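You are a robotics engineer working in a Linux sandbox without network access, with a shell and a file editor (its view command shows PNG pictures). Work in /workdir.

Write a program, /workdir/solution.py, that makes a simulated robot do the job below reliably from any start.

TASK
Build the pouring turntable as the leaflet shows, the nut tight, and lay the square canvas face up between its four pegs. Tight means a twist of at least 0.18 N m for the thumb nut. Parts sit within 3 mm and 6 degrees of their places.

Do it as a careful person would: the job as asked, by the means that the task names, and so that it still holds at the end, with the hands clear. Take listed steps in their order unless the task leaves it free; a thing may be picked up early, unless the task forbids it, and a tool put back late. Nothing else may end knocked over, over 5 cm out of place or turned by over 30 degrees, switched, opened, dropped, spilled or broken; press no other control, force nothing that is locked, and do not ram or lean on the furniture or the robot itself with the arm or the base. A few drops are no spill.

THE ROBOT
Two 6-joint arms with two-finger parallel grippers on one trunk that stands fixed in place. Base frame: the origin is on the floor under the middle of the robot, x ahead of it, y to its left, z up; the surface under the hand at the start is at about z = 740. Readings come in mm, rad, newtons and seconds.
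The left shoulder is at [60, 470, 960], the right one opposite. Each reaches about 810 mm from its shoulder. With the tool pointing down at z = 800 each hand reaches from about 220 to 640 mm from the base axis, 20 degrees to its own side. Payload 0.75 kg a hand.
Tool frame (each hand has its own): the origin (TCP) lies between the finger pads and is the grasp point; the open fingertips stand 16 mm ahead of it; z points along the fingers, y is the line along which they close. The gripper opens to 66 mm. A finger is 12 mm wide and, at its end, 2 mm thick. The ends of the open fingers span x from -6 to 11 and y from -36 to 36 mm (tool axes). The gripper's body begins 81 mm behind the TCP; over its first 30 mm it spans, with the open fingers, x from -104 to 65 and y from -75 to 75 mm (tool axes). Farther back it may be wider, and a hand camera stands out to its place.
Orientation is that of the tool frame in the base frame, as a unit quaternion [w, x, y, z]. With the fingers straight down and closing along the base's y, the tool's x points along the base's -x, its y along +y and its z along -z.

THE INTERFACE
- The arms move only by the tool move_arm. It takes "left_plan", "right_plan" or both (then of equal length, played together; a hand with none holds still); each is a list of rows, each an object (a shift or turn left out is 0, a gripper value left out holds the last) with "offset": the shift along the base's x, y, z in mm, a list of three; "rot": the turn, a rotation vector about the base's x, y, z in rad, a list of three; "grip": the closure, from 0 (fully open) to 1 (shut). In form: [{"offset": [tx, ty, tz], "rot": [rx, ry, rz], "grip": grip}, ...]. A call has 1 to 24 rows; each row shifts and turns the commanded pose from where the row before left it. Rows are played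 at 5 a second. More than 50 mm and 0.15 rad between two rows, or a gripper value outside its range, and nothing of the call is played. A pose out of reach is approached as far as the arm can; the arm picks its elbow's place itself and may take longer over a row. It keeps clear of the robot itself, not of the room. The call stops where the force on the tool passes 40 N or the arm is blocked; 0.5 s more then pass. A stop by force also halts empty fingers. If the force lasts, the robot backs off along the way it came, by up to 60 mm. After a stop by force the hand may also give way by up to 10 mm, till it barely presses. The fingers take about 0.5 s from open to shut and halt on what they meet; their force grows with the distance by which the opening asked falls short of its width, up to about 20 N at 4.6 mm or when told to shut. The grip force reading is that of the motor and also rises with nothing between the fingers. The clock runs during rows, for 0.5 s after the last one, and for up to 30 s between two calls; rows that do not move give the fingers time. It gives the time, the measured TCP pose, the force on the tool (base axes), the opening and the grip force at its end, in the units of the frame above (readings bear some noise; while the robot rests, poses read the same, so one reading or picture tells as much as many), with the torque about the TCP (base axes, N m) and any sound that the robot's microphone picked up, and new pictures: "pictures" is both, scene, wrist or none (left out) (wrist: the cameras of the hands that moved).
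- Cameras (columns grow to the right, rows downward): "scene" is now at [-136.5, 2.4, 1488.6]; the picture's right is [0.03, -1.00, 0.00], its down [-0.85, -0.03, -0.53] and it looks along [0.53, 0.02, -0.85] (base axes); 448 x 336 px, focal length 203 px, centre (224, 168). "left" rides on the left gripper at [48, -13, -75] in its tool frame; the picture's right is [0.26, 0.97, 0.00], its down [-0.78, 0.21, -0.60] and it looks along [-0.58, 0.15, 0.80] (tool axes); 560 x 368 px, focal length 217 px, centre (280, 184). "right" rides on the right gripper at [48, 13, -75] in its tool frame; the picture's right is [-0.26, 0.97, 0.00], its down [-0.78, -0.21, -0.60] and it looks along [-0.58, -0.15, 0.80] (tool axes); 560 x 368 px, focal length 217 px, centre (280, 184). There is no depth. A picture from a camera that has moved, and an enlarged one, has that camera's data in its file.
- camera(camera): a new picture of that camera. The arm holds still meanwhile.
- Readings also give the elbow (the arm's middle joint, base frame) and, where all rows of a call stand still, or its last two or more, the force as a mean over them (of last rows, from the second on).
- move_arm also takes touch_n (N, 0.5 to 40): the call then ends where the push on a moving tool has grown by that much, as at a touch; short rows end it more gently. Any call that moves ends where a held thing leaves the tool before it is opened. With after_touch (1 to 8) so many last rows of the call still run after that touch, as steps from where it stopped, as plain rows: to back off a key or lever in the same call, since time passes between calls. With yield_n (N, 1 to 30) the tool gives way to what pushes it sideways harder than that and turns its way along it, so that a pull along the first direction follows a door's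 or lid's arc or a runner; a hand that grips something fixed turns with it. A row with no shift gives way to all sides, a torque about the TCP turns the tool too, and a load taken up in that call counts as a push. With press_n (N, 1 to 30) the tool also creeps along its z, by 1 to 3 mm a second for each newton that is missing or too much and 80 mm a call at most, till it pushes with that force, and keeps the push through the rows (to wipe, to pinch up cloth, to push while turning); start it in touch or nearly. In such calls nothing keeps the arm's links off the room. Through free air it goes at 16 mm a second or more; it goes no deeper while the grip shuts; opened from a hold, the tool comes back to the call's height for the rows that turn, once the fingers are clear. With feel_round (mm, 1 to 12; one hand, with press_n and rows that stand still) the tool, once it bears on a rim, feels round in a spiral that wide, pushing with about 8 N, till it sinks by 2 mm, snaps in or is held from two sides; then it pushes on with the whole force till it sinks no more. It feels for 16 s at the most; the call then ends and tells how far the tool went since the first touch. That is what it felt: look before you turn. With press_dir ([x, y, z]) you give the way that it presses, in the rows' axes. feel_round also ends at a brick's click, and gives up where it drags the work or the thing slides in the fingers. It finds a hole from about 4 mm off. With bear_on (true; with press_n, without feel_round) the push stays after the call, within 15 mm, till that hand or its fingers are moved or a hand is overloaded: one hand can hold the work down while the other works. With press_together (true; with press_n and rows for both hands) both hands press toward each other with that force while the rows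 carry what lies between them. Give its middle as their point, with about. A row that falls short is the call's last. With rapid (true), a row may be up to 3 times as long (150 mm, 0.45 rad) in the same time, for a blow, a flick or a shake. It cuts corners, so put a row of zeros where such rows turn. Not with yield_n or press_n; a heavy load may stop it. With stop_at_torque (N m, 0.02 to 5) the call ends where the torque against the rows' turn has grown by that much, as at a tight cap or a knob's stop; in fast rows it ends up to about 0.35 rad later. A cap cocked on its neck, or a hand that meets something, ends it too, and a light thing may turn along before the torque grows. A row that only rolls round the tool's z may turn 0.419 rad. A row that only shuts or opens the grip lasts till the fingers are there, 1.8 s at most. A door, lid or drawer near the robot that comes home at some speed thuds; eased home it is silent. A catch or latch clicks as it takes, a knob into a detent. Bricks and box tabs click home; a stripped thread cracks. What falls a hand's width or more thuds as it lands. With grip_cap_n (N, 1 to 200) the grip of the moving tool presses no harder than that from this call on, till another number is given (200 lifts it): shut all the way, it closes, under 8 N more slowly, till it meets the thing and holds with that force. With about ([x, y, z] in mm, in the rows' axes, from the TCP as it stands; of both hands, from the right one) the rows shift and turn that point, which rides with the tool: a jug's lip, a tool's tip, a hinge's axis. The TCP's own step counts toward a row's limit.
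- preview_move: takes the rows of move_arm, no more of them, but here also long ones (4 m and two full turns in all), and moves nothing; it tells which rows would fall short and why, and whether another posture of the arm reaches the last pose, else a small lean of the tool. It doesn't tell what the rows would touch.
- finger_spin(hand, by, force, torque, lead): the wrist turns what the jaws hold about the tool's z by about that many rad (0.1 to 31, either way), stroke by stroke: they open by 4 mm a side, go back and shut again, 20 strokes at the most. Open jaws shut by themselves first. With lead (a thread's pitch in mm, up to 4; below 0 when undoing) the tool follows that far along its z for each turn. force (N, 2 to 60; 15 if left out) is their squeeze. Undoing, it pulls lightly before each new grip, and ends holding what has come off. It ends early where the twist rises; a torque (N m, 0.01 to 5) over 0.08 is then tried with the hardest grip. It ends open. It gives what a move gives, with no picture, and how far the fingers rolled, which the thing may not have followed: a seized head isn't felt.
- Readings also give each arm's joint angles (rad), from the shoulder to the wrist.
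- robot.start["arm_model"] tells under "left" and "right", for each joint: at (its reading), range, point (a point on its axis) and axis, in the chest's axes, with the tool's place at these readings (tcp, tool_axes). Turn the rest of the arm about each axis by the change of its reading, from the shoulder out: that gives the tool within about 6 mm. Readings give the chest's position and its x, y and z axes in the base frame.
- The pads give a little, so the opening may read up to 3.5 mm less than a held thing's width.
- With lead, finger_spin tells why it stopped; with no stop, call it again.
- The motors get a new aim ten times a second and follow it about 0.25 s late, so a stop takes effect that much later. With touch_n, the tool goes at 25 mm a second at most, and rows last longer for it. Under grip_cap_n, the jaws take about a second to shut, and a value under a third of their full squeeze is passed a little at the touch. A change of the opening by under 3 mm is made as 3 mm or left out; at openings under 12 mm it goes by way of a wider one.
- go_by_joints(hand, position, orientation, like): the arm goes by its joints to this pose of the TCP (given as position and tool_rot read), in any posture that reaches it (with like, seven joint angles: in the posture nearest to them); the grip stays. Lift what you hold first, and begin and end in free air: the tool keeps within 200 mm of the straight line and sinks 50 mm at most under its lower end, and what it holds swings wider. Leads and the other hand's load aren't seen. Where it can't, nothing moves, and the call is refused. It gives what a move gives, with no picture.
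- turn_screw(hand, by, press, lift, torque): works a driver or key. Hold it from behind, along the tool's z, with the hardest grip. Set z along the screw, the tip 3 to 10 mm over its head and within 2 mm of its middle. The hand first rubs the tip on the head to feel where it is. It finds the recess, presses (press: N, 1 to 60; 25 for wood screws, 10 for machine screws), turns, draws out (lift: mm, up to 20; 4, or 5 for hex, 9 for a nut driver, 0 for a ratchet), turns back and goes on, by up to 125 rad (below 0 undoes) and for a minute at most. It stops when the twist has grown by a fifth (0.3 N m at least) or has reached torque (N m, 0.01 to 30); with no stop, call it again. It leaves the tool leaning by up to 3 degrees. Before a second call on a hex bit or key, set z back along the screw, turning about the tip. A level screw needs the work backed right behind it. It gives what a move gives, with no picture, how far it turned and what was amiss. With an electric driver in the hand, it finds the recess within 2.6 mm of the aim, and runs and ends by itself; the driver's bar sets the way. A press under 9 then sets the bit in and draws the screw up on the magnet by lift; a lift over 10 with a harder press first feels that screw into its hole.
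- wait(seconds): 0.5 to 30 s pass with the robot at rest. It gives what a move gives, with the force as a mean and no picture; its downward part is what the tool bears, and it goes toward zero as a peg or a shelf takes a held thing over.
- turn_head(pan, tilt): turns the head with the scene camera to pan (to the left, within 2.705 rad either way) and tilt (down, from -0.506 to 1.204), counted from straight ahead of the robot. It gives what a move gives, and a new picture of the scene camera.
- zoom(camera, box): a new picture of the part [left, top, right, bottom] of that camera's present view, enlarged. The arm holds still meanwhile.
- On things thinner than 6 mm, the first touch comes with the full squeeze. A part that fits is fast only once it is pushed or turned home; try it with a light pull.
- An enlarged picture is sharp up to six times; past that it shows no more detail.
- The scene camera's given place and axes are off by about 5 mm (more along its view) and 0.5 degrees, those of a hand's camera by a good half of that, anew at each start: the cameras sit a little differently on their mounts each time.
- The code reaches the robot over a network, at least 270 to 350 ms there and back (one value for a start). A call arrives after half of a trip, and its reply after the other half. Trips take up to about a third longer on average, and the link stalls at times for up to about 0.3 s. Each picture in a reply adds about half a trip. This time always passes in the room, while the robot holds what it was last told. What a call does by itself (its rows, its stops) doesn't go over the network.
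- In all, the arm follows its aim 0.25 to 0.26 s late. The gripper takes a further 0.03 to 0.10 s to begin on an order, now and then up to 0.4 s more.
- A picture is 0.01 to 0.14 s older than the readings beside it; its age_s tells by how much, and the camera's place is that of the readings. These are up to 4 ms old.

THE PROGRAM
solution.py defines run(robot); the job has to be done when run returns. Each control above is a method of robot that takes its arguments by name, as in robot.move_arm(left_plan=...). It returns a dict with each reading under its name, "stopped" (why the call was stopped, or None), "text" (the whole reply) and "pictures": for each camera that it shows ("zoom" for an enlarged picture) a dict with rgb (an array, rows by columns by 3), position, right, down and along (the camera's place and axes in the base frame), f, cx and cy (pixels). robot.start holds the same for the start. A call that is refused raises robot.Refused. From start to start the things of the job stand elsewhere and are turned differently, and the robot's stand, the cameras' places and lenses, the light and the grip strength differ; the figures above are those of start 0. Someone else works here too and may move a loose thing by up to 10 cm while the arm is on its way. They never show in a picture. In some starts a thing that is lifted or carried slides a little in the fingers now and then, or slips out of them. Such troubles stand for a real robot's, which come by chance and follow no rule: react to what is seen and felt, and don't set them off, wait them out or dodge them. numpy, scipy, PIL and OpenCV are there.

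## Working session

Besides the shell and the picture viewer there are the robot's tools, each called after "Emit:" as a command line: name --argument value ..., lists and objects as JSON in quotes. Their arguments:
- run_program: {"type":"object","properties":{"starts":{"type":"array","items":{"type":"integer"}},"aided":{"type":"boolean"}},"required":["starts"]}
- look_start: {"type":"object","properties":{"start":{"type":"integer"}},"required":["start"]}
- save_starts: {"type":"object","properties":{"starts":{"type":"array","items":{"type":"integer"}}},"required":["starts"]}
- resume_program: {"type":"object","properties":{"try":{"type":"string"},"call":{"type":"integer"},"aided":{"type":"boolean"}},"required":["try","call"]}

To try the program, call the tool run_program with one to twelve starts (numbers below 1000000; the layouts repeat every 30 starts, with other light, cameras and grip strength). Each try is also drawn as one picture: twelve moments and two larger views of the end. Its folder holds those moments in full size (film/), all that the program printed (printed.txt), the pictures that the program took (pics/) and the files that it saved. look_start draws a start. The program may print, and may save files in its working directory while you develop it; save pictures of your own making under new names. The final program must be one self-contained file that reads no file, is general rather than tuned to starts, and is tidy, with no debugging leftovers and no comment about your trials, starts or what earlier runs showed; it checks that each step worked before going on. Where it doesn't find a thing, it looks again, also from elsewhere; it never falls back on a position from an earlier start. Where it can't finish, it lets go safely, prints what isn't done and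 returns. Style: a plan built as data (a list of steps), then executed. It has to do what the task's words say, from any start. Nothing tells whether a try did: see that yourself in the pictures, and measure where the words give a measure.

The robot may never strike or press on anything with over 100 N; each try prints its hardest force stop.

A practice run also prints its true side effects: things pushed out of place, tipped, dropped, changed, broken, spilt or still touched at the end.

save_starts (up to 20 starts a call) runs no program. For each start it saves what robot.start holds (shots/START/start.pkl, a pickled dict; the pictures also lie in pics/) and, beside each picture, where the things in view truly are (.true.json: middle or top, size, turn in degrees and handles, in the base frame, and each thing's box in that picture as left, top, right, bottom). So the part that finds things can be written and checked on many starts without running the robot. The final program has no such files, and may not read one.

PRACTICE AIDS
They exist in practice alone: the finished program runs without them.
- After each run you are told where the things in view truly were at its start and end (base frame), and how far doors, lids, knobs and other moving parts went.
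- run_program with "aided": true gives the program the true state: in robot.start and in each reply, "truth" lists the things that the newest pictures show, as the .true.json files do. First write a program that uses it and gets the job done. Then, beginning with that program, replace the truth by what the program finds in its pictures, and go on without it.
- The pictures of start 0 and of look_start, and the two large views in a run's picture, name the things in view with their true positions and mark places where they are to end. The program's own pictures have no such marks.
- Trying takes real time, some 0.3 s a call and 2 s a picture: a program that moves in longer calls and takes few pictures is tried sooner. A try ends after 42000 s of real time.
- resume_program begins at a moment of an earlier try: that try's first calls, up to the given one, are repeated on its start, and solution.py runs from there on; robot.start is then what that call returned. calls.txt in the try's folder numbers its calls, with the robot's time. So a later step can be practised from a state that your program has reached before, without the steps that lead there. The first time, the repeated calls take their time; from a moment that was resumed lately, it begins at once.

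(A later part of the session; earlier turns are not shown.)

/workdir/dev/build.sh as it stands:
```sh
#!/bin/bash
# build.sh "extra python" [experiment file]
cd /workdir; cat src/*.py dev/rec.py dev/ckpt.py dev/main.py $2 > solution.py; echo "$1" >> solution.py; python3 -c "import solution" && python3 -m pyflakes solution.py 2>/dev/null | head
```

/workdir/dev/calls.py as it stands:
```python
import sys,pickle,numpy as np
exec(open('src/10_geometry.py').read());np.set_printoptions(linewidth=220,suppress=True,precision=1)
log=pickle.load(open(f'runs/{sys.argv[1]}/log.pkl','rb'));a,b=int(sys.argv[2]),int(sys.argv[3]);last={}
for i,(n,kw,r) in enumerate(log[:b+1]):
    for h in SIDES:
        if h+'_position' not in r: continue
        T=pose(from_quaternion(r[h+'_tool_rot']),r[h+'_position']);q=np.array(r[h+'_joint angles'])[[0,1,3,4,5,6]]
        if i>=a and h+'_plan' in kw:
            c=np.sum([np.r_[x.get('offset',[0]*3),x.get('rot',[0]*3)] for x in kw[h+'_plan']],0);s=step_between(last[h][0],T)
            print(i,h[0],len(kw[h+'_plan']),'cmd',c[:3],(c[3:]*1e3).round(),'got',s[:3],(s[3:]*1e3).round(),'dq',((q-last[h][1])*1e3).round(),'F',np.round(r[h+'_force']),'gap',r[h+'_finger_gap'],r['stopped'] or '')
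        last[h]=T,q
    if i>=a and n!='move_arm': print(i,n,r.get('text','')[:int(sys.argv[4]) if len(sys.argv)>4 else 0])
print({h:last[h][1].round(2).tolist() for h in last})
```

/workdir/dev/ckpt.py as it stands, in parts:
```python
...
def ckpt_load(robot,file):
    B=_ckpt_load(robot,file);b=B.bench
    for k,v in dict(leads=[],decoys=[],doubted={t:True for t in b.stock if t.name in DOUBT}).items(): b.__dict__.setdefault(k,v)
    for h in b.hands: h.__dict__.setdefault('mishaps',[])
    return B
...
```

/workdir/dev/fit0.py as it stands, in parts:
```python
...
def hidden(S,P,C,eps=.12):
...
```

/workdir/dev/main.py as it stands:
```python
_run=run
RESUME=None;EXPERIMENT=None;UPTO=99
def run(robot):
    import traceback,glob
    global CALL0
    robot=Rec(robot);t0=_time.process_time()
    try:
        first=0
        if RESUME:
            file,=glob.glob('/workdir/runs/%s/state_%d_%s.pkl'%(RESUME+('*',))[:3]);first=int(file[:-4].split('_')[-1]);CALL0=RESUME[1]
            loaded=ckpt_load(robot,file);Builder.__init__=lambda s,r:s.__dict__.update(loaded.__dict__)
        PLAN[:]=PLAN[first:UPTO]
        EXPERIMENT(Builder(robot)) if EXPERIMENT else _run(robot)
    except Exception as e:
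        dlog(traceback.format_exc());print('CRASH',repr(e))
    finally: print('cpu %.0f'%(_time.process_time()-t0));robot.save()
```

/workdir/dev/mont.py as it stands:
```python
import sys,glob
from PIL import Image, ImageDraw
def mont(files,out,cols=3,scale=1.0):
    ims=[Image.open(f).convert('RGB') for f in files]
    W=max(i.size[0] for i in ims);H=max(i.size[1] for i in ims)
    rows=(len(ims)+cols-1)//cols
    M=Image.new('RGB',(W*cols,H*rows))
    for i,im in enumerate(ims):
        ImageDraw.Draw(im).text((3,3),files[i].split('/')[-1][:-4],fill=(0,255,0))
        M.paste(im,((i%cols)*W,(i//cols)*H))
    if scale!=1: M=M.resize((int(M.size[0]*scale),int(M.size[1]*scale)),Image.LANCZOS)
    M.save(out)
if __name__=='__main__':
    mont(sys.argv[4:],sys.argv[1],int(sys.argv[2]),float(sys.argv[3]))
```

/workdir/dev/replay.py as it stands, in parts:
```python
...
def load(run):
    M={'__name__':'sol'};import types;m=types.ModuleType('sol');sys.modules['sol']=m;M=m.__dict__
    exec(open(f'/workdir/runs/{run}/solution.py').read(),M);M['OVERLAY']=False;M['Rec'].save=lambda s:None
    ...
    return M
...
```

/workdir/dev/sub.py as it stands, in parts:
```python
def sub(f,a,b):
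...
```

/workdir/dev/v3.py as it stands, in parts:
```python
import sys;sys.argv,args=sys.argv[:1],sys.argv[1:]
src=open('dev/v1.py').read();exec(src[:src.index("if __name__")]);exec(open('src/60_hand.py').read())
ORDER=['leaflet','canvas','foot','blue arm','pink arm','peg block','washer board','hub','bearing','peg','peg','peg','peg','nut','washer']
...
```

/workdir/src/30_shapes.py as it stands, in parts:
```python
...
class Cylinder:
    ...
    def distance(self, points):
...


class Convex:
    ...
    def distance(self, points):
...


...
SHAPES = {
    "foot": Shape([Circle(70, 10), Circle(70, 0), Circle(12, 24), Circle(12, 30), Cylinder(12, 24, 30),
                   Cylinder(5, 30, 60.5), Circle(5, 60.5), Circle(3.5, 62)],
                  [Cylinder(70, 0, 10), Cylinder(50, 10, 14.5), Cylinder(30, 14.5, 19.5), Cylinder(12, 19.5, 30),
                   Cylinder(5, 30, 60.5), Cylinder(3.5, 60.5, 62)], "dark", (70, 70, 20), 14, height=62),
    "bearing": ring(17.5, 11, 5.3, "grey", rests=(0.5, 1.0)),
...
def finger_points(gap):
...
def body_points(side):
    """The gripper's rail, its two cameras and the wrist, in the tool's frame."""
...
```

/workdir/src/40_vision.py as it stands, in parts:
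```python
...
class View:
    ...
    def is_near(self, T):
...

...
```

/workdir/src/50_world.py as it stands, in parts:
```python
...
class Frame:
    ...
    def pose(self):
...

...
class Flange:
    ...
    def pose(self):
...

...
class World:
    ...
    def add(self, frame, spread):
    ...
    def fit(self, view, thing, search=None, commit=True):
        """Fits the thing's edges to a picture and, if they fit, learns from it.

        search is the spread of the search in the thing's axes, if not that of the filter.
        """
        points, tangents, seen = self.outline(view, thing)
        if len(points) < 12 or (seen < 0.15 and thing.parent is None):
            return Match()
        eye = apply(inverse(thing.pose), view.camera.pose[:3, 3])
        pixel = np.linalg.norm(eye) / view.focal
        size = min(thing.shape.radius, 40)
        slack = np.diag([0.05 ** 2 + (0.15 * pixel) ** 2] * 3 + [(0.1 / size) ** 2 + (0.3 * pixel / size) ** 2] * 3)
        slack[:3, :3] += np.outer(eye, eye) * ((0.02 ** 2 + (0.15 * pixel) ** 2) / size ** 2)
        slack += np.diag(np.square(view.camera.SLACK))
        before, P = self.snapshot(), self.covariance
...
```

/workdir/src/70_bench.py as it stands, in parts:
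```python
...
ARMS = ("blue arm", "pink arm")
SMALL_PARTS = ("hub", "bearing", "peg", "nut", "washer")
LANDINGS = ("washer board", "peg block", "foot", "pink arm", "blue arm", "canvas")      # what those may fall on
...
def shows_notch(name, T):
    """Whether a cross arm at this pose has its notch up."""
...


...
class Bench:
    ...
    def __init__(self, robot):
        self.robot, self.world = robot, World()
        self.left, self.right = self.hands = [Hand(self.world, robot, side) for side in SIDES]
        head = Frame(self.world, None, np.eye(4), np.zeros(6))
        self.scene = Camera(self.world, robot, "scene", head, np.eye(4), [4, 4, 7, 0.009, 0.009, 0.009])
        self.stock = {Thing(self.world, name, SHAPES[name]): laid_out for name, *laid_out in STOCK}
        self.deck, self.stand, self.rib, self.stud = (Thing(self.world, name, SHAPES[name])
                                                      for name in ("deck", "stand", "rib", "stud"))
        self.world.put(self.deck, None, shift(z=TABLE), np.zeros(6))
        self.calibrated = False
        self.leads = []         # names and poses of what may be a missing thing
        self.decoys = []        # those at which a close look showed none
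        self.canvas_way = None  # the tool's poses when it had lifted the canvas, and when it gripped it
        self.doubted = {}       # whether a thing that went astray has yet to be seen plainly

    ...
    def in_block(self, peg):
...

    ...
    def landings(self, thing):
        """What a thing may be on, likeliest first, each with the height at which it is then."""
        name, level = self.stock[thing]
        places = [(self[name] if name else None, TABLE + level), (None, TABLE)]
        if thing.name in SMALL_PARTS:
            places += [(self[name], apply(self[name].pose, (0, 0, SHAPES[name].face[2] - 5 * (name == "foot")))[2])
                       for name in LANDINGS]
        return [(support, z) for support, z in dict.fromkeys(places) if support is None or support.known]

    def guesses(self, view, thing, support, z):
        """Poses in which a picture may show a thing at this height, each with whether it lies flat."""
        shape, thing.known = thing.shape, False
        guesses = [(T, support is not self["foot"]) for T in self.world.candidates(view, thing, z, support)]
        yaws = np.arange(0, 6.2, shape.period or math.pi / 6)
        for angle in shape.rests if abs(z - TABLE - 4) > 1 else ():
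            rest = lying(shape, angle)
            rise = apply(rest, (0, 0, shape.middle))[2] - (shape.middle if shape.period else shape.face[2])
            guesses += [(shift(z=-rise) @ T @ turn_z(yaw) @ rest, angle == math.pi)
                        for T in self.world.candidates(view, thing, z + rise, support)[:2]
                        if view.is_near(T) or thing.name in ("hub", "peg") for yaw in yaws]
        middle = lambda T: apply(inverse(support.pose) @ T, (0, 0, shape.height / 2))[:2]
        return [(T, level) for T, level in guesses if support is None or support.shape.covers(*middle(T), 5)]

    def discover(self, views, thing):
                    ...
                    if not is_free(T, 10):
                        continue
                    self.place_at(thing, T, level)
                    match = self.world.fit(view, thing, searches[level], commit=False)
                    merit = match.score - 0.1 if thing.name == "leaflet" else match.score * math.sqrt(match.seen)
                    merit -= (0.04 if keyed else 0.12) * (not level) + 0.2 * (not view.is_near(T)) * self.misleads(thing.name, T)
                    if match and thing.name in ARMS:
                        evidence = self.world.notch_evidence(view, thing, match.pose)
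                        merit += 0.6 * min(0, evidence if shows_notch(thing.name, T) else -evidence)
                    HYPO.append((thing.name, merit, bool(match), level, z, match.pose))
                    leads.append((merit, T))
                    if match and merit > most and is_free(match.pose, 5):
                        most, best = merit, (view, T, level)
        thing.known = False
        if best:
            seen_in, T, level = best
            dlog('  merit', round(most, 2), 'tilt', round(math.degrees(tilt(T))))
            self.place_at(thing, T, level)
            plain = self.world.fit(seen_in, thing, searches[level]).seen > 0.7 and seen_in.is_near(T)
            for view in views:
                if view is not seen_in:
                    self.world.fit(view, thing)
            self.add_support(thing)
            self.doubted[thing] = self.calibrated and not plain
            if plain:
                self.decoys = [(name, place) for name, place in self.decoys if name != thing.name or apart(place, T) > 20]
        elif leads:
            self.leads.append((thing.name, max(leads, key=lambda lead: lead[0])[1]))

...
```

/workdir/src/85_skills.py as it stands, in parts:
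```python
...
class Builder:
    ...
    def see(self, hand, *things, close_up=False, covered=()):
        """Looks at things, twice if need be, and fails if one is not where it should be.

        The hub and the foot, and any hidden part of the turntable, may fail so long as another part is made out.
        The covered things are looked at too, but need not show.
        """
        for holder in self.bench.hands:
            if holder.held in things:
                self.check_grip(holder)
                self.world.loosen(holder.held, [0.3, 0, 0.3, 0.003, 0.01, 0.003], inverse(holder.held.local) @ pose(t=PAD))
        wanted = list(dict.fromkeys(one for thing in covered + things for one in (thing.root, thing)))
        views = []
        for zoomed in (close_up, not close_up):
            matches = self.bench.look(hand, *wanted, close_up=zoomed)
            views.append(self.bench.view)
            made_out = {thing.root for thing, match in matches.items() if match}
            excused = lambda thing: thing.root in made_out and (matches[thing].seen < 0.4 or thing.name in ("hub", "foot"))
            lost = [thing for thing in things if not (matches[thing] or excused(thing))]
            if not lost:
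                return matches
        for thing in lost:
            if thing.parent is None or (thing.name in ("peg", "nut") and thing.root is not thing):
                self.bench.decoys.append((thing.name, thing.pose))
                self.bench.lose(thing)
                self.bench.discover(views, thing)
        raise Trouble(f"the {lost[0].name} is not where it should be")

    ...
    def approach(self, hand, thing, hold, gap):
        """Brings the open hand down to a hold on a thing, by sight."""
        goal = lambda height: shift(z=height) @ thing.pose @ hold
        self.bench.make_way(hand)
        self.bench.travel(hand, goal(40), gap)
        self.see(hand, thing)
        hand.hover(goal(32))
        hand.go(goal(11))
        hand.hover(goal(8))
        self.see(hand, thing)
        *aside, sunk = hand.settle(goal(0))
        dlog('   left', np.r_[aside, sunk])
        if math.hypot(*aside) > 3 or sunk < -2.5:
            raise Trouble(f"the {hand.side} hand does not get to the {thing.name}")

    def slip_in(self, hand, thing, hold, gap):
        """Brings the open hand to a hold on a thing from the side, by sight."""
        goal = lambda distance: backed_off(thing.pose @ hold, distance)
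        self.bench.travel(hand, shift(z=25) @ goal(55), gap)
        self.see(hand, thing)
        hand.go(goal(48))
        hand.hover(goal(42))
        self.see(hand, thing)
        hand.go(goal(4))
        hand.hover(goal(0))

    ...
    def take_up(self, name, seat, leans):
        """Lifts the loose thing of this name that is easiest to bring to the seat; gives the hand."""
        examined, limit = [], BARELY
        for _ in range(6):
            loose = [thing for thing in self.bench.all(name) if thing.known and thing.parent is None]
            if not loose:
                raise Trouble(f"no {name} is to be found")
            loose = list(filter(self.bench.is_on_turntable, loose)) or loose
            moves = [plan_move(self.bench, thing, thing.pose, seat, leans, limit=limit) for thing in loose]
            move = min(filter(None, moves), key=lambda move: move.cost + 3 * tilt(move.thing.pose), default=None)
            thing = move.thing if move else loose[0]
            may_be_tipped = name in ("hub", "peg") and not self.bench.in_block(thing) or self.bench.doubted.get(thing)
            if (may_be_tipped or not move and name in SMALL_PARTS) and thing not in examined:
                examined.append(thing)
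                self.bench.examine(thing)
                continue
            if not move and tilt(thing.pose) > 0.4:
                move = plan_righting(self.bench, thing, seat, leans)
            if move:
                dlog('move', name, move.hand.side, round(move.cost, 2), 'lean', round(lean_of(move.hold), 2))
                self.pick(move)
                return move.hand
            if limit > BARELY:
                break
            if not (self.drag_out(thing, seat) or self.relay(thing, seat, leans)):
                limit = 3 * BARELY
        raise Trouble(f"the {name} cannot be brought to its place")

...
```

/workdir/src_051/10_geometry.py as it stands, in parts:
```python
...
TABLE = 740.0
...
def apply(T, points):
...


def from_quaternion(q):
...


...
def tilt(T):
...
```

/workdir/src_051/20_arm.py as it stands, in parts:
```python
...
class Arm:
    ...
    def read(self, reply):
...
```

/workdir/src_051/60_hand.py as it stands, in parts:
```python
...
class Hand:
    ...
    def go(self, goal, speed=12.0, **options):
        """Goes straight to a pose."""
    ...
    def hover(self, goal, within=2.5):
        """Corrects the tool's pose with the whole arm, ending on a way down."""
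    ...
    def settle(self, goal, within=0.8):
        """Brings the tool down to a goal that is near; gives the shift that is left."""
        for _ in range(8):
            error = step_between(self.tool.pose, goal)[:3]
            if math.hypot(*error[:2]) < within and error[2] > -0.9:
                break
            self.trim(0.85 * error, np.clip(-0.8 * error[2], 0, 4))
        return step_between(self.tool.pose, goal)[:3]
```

```bash
cd /workdir && sed -n '121,175p' runs/056_start65/log.txt | grep -v "scene" | cut -c1-170; python3 dev/mont.py /tmp/m.png 2 1 runs/056_start65/ov048.jpg runs/056_start65/ov050.jpg runs/056_start65/ov051.jpg runs/056_start64/ov027.jpg
```

```text
== put the pink arm across it pink arm
drag right [81.85 50.    0.  ]
#172 pic50 right: *pink arm 0.73/1.2(1.0,-3.5,0.1)
#176 pic51 right: *pink arm! 0.00/0.0(1.0,-3.5,0.1)
#177 pic52 right: *pink arm! 0.00/0.0(1.0,-3.5,0.1)
  discover pink arm None  
!! TROUBLE the pink arm is not where it should be
== recover
  discover pink arm None  
  lead pink arm [ 191. -210.  740.]
#188 pic57 right: 
  merit 0.66 tilt 0
  discover pink arm [ 191. -210.  740.] (1.0,-2.8,-0.0) (0, 0):0.66
== put the pink arm across it pink arm
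#192 pic59 right: 
  merit 0.71 tilt 180
  discover pink arm [ 191. -210.  754.] (1.1,-3.3,-0.0) (0, 0):0.71
drag right [80.88 75.    0.  ]
#196 pic61 right: *pink arm 0.75/1.0(1.1,-3.1,-0.1)
#199 pic62 right: *pink arm 0.72/1.6(0.8,-3.3,-0.1)
#203 STOPPED stopped in row 1 (right hand): the force on the tool passed its limit at 50 N (the readings are from after the stop); the commanded pose is now the measured 
!! TROUBLE the right hand was stopped: stopped in row 1 (right hand): the force on the tool passed its limit at 50 N (the readings are from after the stop); the commanded
== recover
== put the pink arm across it pink arm
drag right [81.19  0.    0.  ]
#213 pic67 right: *pink arm 0.76/1.7(1.2,-2.4,-0.1)
#217 pic68 right: *pink arm 0.70/1.3(1.2,-2.4,-0.1)
#222 STOPPED stopped in row 1 (right hand): the force on the tool passed its limit at 43 N (the readings are from after the stop); the commanded pose is now the measured 
!! TROUBLE the right hand was stopped: stopped in row 1 (right hand): the force on the tool passed its limit at 43 N (the readings are from after the stop); the commanded
== recover
== put the pink arm across it pink arm
drag right [80.76 75.    0.  ]
#232 pic73 right: *pink arm 0.78/1.6(1.5,-2.5,-0.1)
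#236 pic74 right: *pink arm 0.76/1.3(0.5,-2.6,-0.1)
#240 STOPPED stopped in row 1 (right hand): the force on the tool passed its limit at 44 N (the readings are from after the stop); the commanded pose is now the measured 
!! TROUBLE the right hand was stopped: stopped in row 1 (right hand): the force on the tool passed its limit at 44 N (the readings are from after the stop); the commanded
== recover
== put the pink arm across it pink arm
drag right [80.45 75.    0.  ]
#250 pic79 right: *pink arm! 0.00/0.0(0.5,-1.6,-0.1)
#251 pic80 right: *pink arm 0.67/3.1(0.8,-1.8,-0.1)
#254 pic81 right: *pink arm! 0.00/0.0(0.8,-1.8,-0.1)
#255 pic82 right: *pink arm! 0.00/0.0(0.8,-1.8,-0.1)
```

View /tmp/m.png

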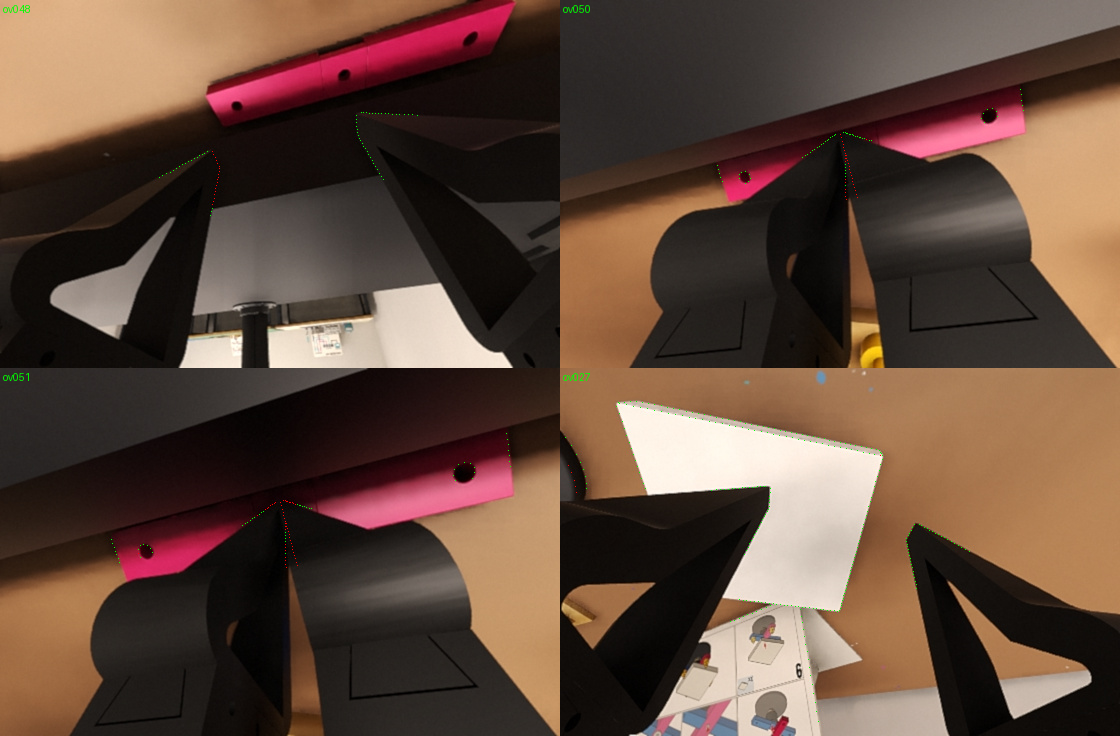

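```bash
cd /workdir && python3 dev/calls.py 056_start65 194 204 | cut -c1-190; cat > /tmp/d.py <<'EOF'
import pickle,glob,sys
for f in sorted(glob.glob('/workdir/src/[1-3]*.py')): exec(open(f).read())
np.set_printoptions(linewidth=220,suppress=True,precision=1)
log=pickle.load(open('/workdir/runs/056_start65/log.pkl','rb'))
for i in (198,200,201,202,203,221,222,239,240):
    r=log[i][2]
    if 'right_position' not in r: continue
    T=pose(from_quaternion(r['right_tool_rot']),r['right_position'])
    P=np.vstack([finger_points(0),body_points('right')]);W=apply(T,P);d=SHAPES['deck'].solids[0].distance(W-(0,0,740))
    print(i,T[:3,3],T[:3,2]*10,'F',r['right_force'],'T',r['right_torque'],'deck %.1f'%d.min(),P[d.argmin()],W[d.argmin()])
print(log[203][2]['text'][:400])
EOF
python3 /tmp/d.py
```

```text
194 r 2 cmd [0 0 0] [0. 0. 0.] got [-2.4 -1.1 -2.8] [-5.  6.  7.] dq [ 4.  7.  6.  0. -2. -5.] F [ 2. -0.  0.] gap 0.0 
195 r 8 cmd [-26.3  -4.6 -49.8] [  39.  212. -304.] got [-26.9  -3.2 -48.1] [  40.  198. -304.] dq [ -80.  119.  124.  307. -129.  -51.] F [1. 1. 4.] gap 0.0 
196 camera 
197 r 1 cmd [ 3.6  6.2 -4.5] [ 10. -12.   2.] got [ 1.9  0.7 -7.1] [-3. -5. -2.] dq [  0.  22.  -4.   5. -19.  -8.] F [-4. -4.  2.] gap 0.0 
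198 r 2 cmd [ -2.    1.6 -21.9] [1. 3. 3.] got [ -1.8   1.2 -21.7] [ 1.  6. -6.] dq [  1.  68.  -2.  39. -55. -46.] F [-2. -4.  4.] gap 0.0 
199 camera 
200 r 1 cmd [ 0.9  0.2 -4.4] [ 1. -5. -1.] got [ 1.   1.3 -0.4] [ 5. -3.  5.] dq [ 0.  4. -3.  3.  0. -9.] F [-4. -7. 14.] gap 0.0 
201 r 1 cmd [ 0.  -0.9 -4.2] [-4. -1.  2.] got [ 0.2  0.  -0.1] [7. 3. 2.] dq [ -3.   2.  -2.   5.   4. -12.] F [-4. -9. 26.] gap 0.0 
202 r 1 cmd [-0.1 -0.9 -4.1] [-4.  0.  2.] got [0.1 0.  0. ] [1. 2. 2.] dq [ 0.  0.  0.  0.  0. -3.] F [ -7. -14.  35.] gap 0.0 
203 r 1 cmd [-0.2 -0.9 -4.1] [-4.  1.  2.] got [0.6 0.  1.5] [ 3. -1.  5.] dq [-2. -4.  0. -1.  5. -4.] F [-2. -2.  1.] gap 0.0 stopped in row 1 (right hand): the force on the tool passed it
204 l 1 cmd [-0.1 -0.2  0.8] [-1. -3. -1.] got [-0.3  0.   0. ] [0. 0. 0.] dq [0. 0. 0. 0. 2. 0.] F [ 0. -0. -0.] gap 62.8 
{'left': [0.07, -0.24, 2.09, -0.03, 1.32, 0.03], 'right': [0.77, 0.45, 2.18, 0.65, 0.88, 0.55]}
198 [ 197.9 -207.8  769.6] [-4.9  1.7 -8.6] F [-2.2, -3.9, 3.6] T [-0.09, 0.06, 0.0] deck 5.4 [ 7.4 -2.  16. ] [ 183.4 -205.1  759.7]
200 [ 198.9 -206.5  769.2] [-4.8  1.7 -8.6] F [-3.8, -7.1, 14.0] T [-0.09, -0.13, -0.03] deck 6.5 [ 7.4 -2.  16. ] [ 184.5 -203.8  759.2]
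201 [ 199.1 -206.5  769.1] [-4.9  1.7 -8.6] F [-4.0, -8.8, 25.5] T [-0.1, -0.22, -0.07] deck 6.6 [ 7.4 -2.  16. ] [ 184.6 -203.8  759.2]
202 [ 199.2 -206.5  769.1] [-4.9  1.7 -8.5] F [-6.6, -13.8, 35.3] T [0.05, -0.21, -0.18] deck 6.7 [ 7.4 -2.  16. ] [ 184.7 -203.8  759.2]
203 [ 199.8 -206.5  770.6] [-4.9  1.7 -8.5] F [-1.6, -2.4, 0.9] T [0.05, 0.1, 0.03] deck 7.3 [ 7.4 -2.  16. ] [ 185.3 -203.8  760.7]
221 [ 199.1 -203.7  769.7] [-5.8 -1.5 -8. ] F [-6.3, -9.1, 38.0] T [0.2, -0.09, -0.07] deck 5.6 [ 7.4  2.  16. ] [ 183.6 -206.   761.3]
222 [ 199.1 -203.9  769.7] [-5.8 -1.5 -8. ] F [1.0, 0.2, -1.5] T [0.1, 0.04, 0.03] deck 5.6 [ 7.4  2.  16. ] [ 183.6 -206.2  761.4]
239 [ 200.6 -207.5  769.3] [-4.9  1.8 -8.5] F [-5.8, -13.1, 33.1] T [-0.07, -0.21, -0.04] deck 8.1 [ 7.4 -2.  16. ] [ 186.1 -204.6  759.5]
240 [ 200.4 -208.   769.4] [-5.   1.8 -8.5] F [-1.4, -1.6, -0.3] T [0.11, -0.1, 0.0] deck 7.8 [ 7.4 -2.  16. ] [ 185.8 -205.2  759.7]
clock: 394.5
left_position: [330.4, 456.4, 984.8]
left_tool_rot: [-0.008, 0.022, 1.0, 0.014]
left_force: [0.2, -0.3, 0.5]
left_torque: [0.0, -0.04, -0.01]
left_finger_gap: 62.8
left_grip_force: 0.2
left_joint angles: [0.07, -0.244, 0.0, 2.087, -0.028, 1.314, 0.033]
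left_elbow: [45.2, 470.9, 1266.1]
right_position: [199.8, -206.5, 770.6]
right_tool_rot: [-0.265, 0.141, 0.952, 0.052]
right_force: [-
```

```bash
cd /workdir && cat > /tmp/ed.py <<'EOF'
exec(open('/workdir/dev/sub.py').read())
sub('60_hand.py','''            if math.hypot(*error[:2]) < within and error[2] > -0.9:
''','''            if math.hypot(*error[:2]) < within and error[2] > -0.9 or self.arm.force[2] > 11:
''')
sub('50_world.py','(seen < 0.15 and thing.parent is None)','(thing.parent is None and seen < (0.08 if search is None else 0.15))')
sub('70_bench.py','''        self.canvas_way = None ''','''        self.handled = set()    # the things that a hand has been at, and that may thus have fallen
        self.canvas_way = None ''')
sub('70_bench.py','''            places += [(self[name], apply(self[name].pose, (0, 0, SHAPES[name].face[2] - 5 * (name == "foot")))[2])
                       for name in LANDINGS]
''','''            places += [(self[other], apply(self[other].pose, (0, 0, SHAPES[other].face[2] - 5 * (other == "foot")))[2])
                       for other in LANDINGS if other == name or thing in self.handled]
''')
sub('70_bench.py','''        for angle in shape.rests if abs(z - TABLE - 4) > 1 else ():
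''','''        may_lie = thing.name in TOPPLERS or thing in self.handled
        for angle in shape.rests if may_lie and abs(z - TABLE - 4) > 1 else ():
''')
sub('70_bench.py','if view.is_near(T) or thing.name in ("hub", "peg") for yaw','if view.is_near(T) or thing.name in TOPPLERS for yaw')
sub('70_bench.py','''SMALL_PARTS =''','''TOPPLERS = ("hub", "peg")
SMALL_PARTS =''')
sub('70_bench.py','''                        merit += 0.6 * min(0, evidence if shows_notch(thing.name, T) else -evidence)
''','''                        evidence *= 1 if shows_notch(thing.name, T) else -1
                        merit += 0.6 * min(0, evidence - 0.2 * (tilt(T) > 1))
''')
sub('70_bench.py','''            plain = self.world.fit(seen_in, thing, searches[level]).seen > 0.7 and seen_in.is_near(T)
''','''            whole = self.world.fit(seen_in, thing, searches[level]).seen > 0.7
            plain = whole and seen_in.is_near(T)
''')
sub('70_bench.py','''self.doubted[thing] = self.calibrated and not plain''','''self.doubted[thing] = not plain if self.calibrated else keyed and not whole''')
sub('85_skills.py','''name in ("hub", "peg") and not self.bench.in_block(thing)''','''name in TOPPLERS and not self.bench.in_block(thing)''')
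sub('85_skills.py','''        The covered things are looked at too, but need not show.
''','''        Those given as covered may fail if they are mostly hidden.
''')
sub('85_skills.py','''        wanted = list(dict.fromkeys(one for thing in covered + things for one in (thing.root, thing)))
''','''        things = covered + things
        wanted = list(dict.fromkeys(one for thing in things for one in (thing.root, thing)))
''')
sub('85_skills.py','''            excused = lambda thing: thing.root in made_out and (matches[thing].seen < 0.4 or thing.name in ("hub", "foot"))
''','''            excused = lambda thing: (matches[thing].seen < 0.4 and (thing in covered or thing.root in made_out)
                                     or thing.name in ("hub", "foot") and thing.root in made_out)
''')
sub('85_skills.py','''        hand.hover(goal(8))
        self.see(hand, thing)
''','''        hand.hover(goal(8))
        self.see(hand, covered=(thing,))
        self.bench.handled.add(thing)
''')
sub('85_skills.py','''        hand.go(goal(4))
''','''        self.bench.handled.add(thing)
        hand.go(goal(4))
''')
EOF
python3 /tmp/ed.py; sed -i 's/for k,v in dict(leads=\[\],/for k,v in dict(handled=set(t for t in b.stock if t.name in DOUBT),canvas_way=None,leads=[],/' dev/ckpt.py
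for d in runs/0[2-5]*; do [ -f $d/log.txt ] && awk -v d=$d '/^== / && !/recover/{s=substr($0,4,30)} /^#[0-9]+ STOPPED.*left the tool/{print d, $1, s}' $d/log.txt; done | sed 's/runs.//' | awk '{printf "%s; ", $0}'
```

```text
030_start3 #40 put the thrust bearing on the ; 033_start4 #257 screw the thumb nut tight nut; 033_start4 #277 screw the thumb nut tight nut; 034_start4 #584 screw the thumb nut tight nut; 034_start4 #603 screw the thumb nut tight nut; 034_start4 #620 screw the thumb nut tight nut; 038_start0 #624 screw the thumb nut tight nut; 038_start0 #640 screw the thumb nut tight nut; 038_start1 #528 screw the thumb nut tight nut; 038_start1 #622 screw the thumb nut tight nut; 038_start1 #688 screw the thumb nut tight nut; 038_start2 #572 screw the thumb nut tight nut; 038_start2 #580 screw the thumb nut tight nut; 038_start5 #508 screw the thumb nut tight nut; 040_start2 #35 ; 040_start2 #55 ; 041_start2 #77 ; 041_start2 #95 ; 042_start9 #237 set the thumb nut on the stud ; 042_start9 #261 set the thumb nut on the stud ; 047_start18 #178 put the pink arm across it pin; 051_start39 #175 put the pink arm across it pin; 051_start39 #196 put the pink arm across it pin; 051_start40 #151 put the blue arm on the stud b; 051_start43 #74 put the hub on the spindle hub; 
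```

```bash
cd /workdir && dev/build.sh "" && wc solution.py && python3 -c "import ast;ast.parse(open('solution.py').read())" && wc -l src/*.py
```

```text
  2677  15590 132274 solution.py
   127 src/10_geometry.py
   132 src/20_arm.py
   233 src/30_shapes.py
    87 src/40_vision.py
   371 src/50_world.py
   221 src/60_hand.py
   385 src/70_bench.py
   319 src/80_plans.py
   612 src/85_skills.py
    77 src/90_plan.py
  2564 total
```

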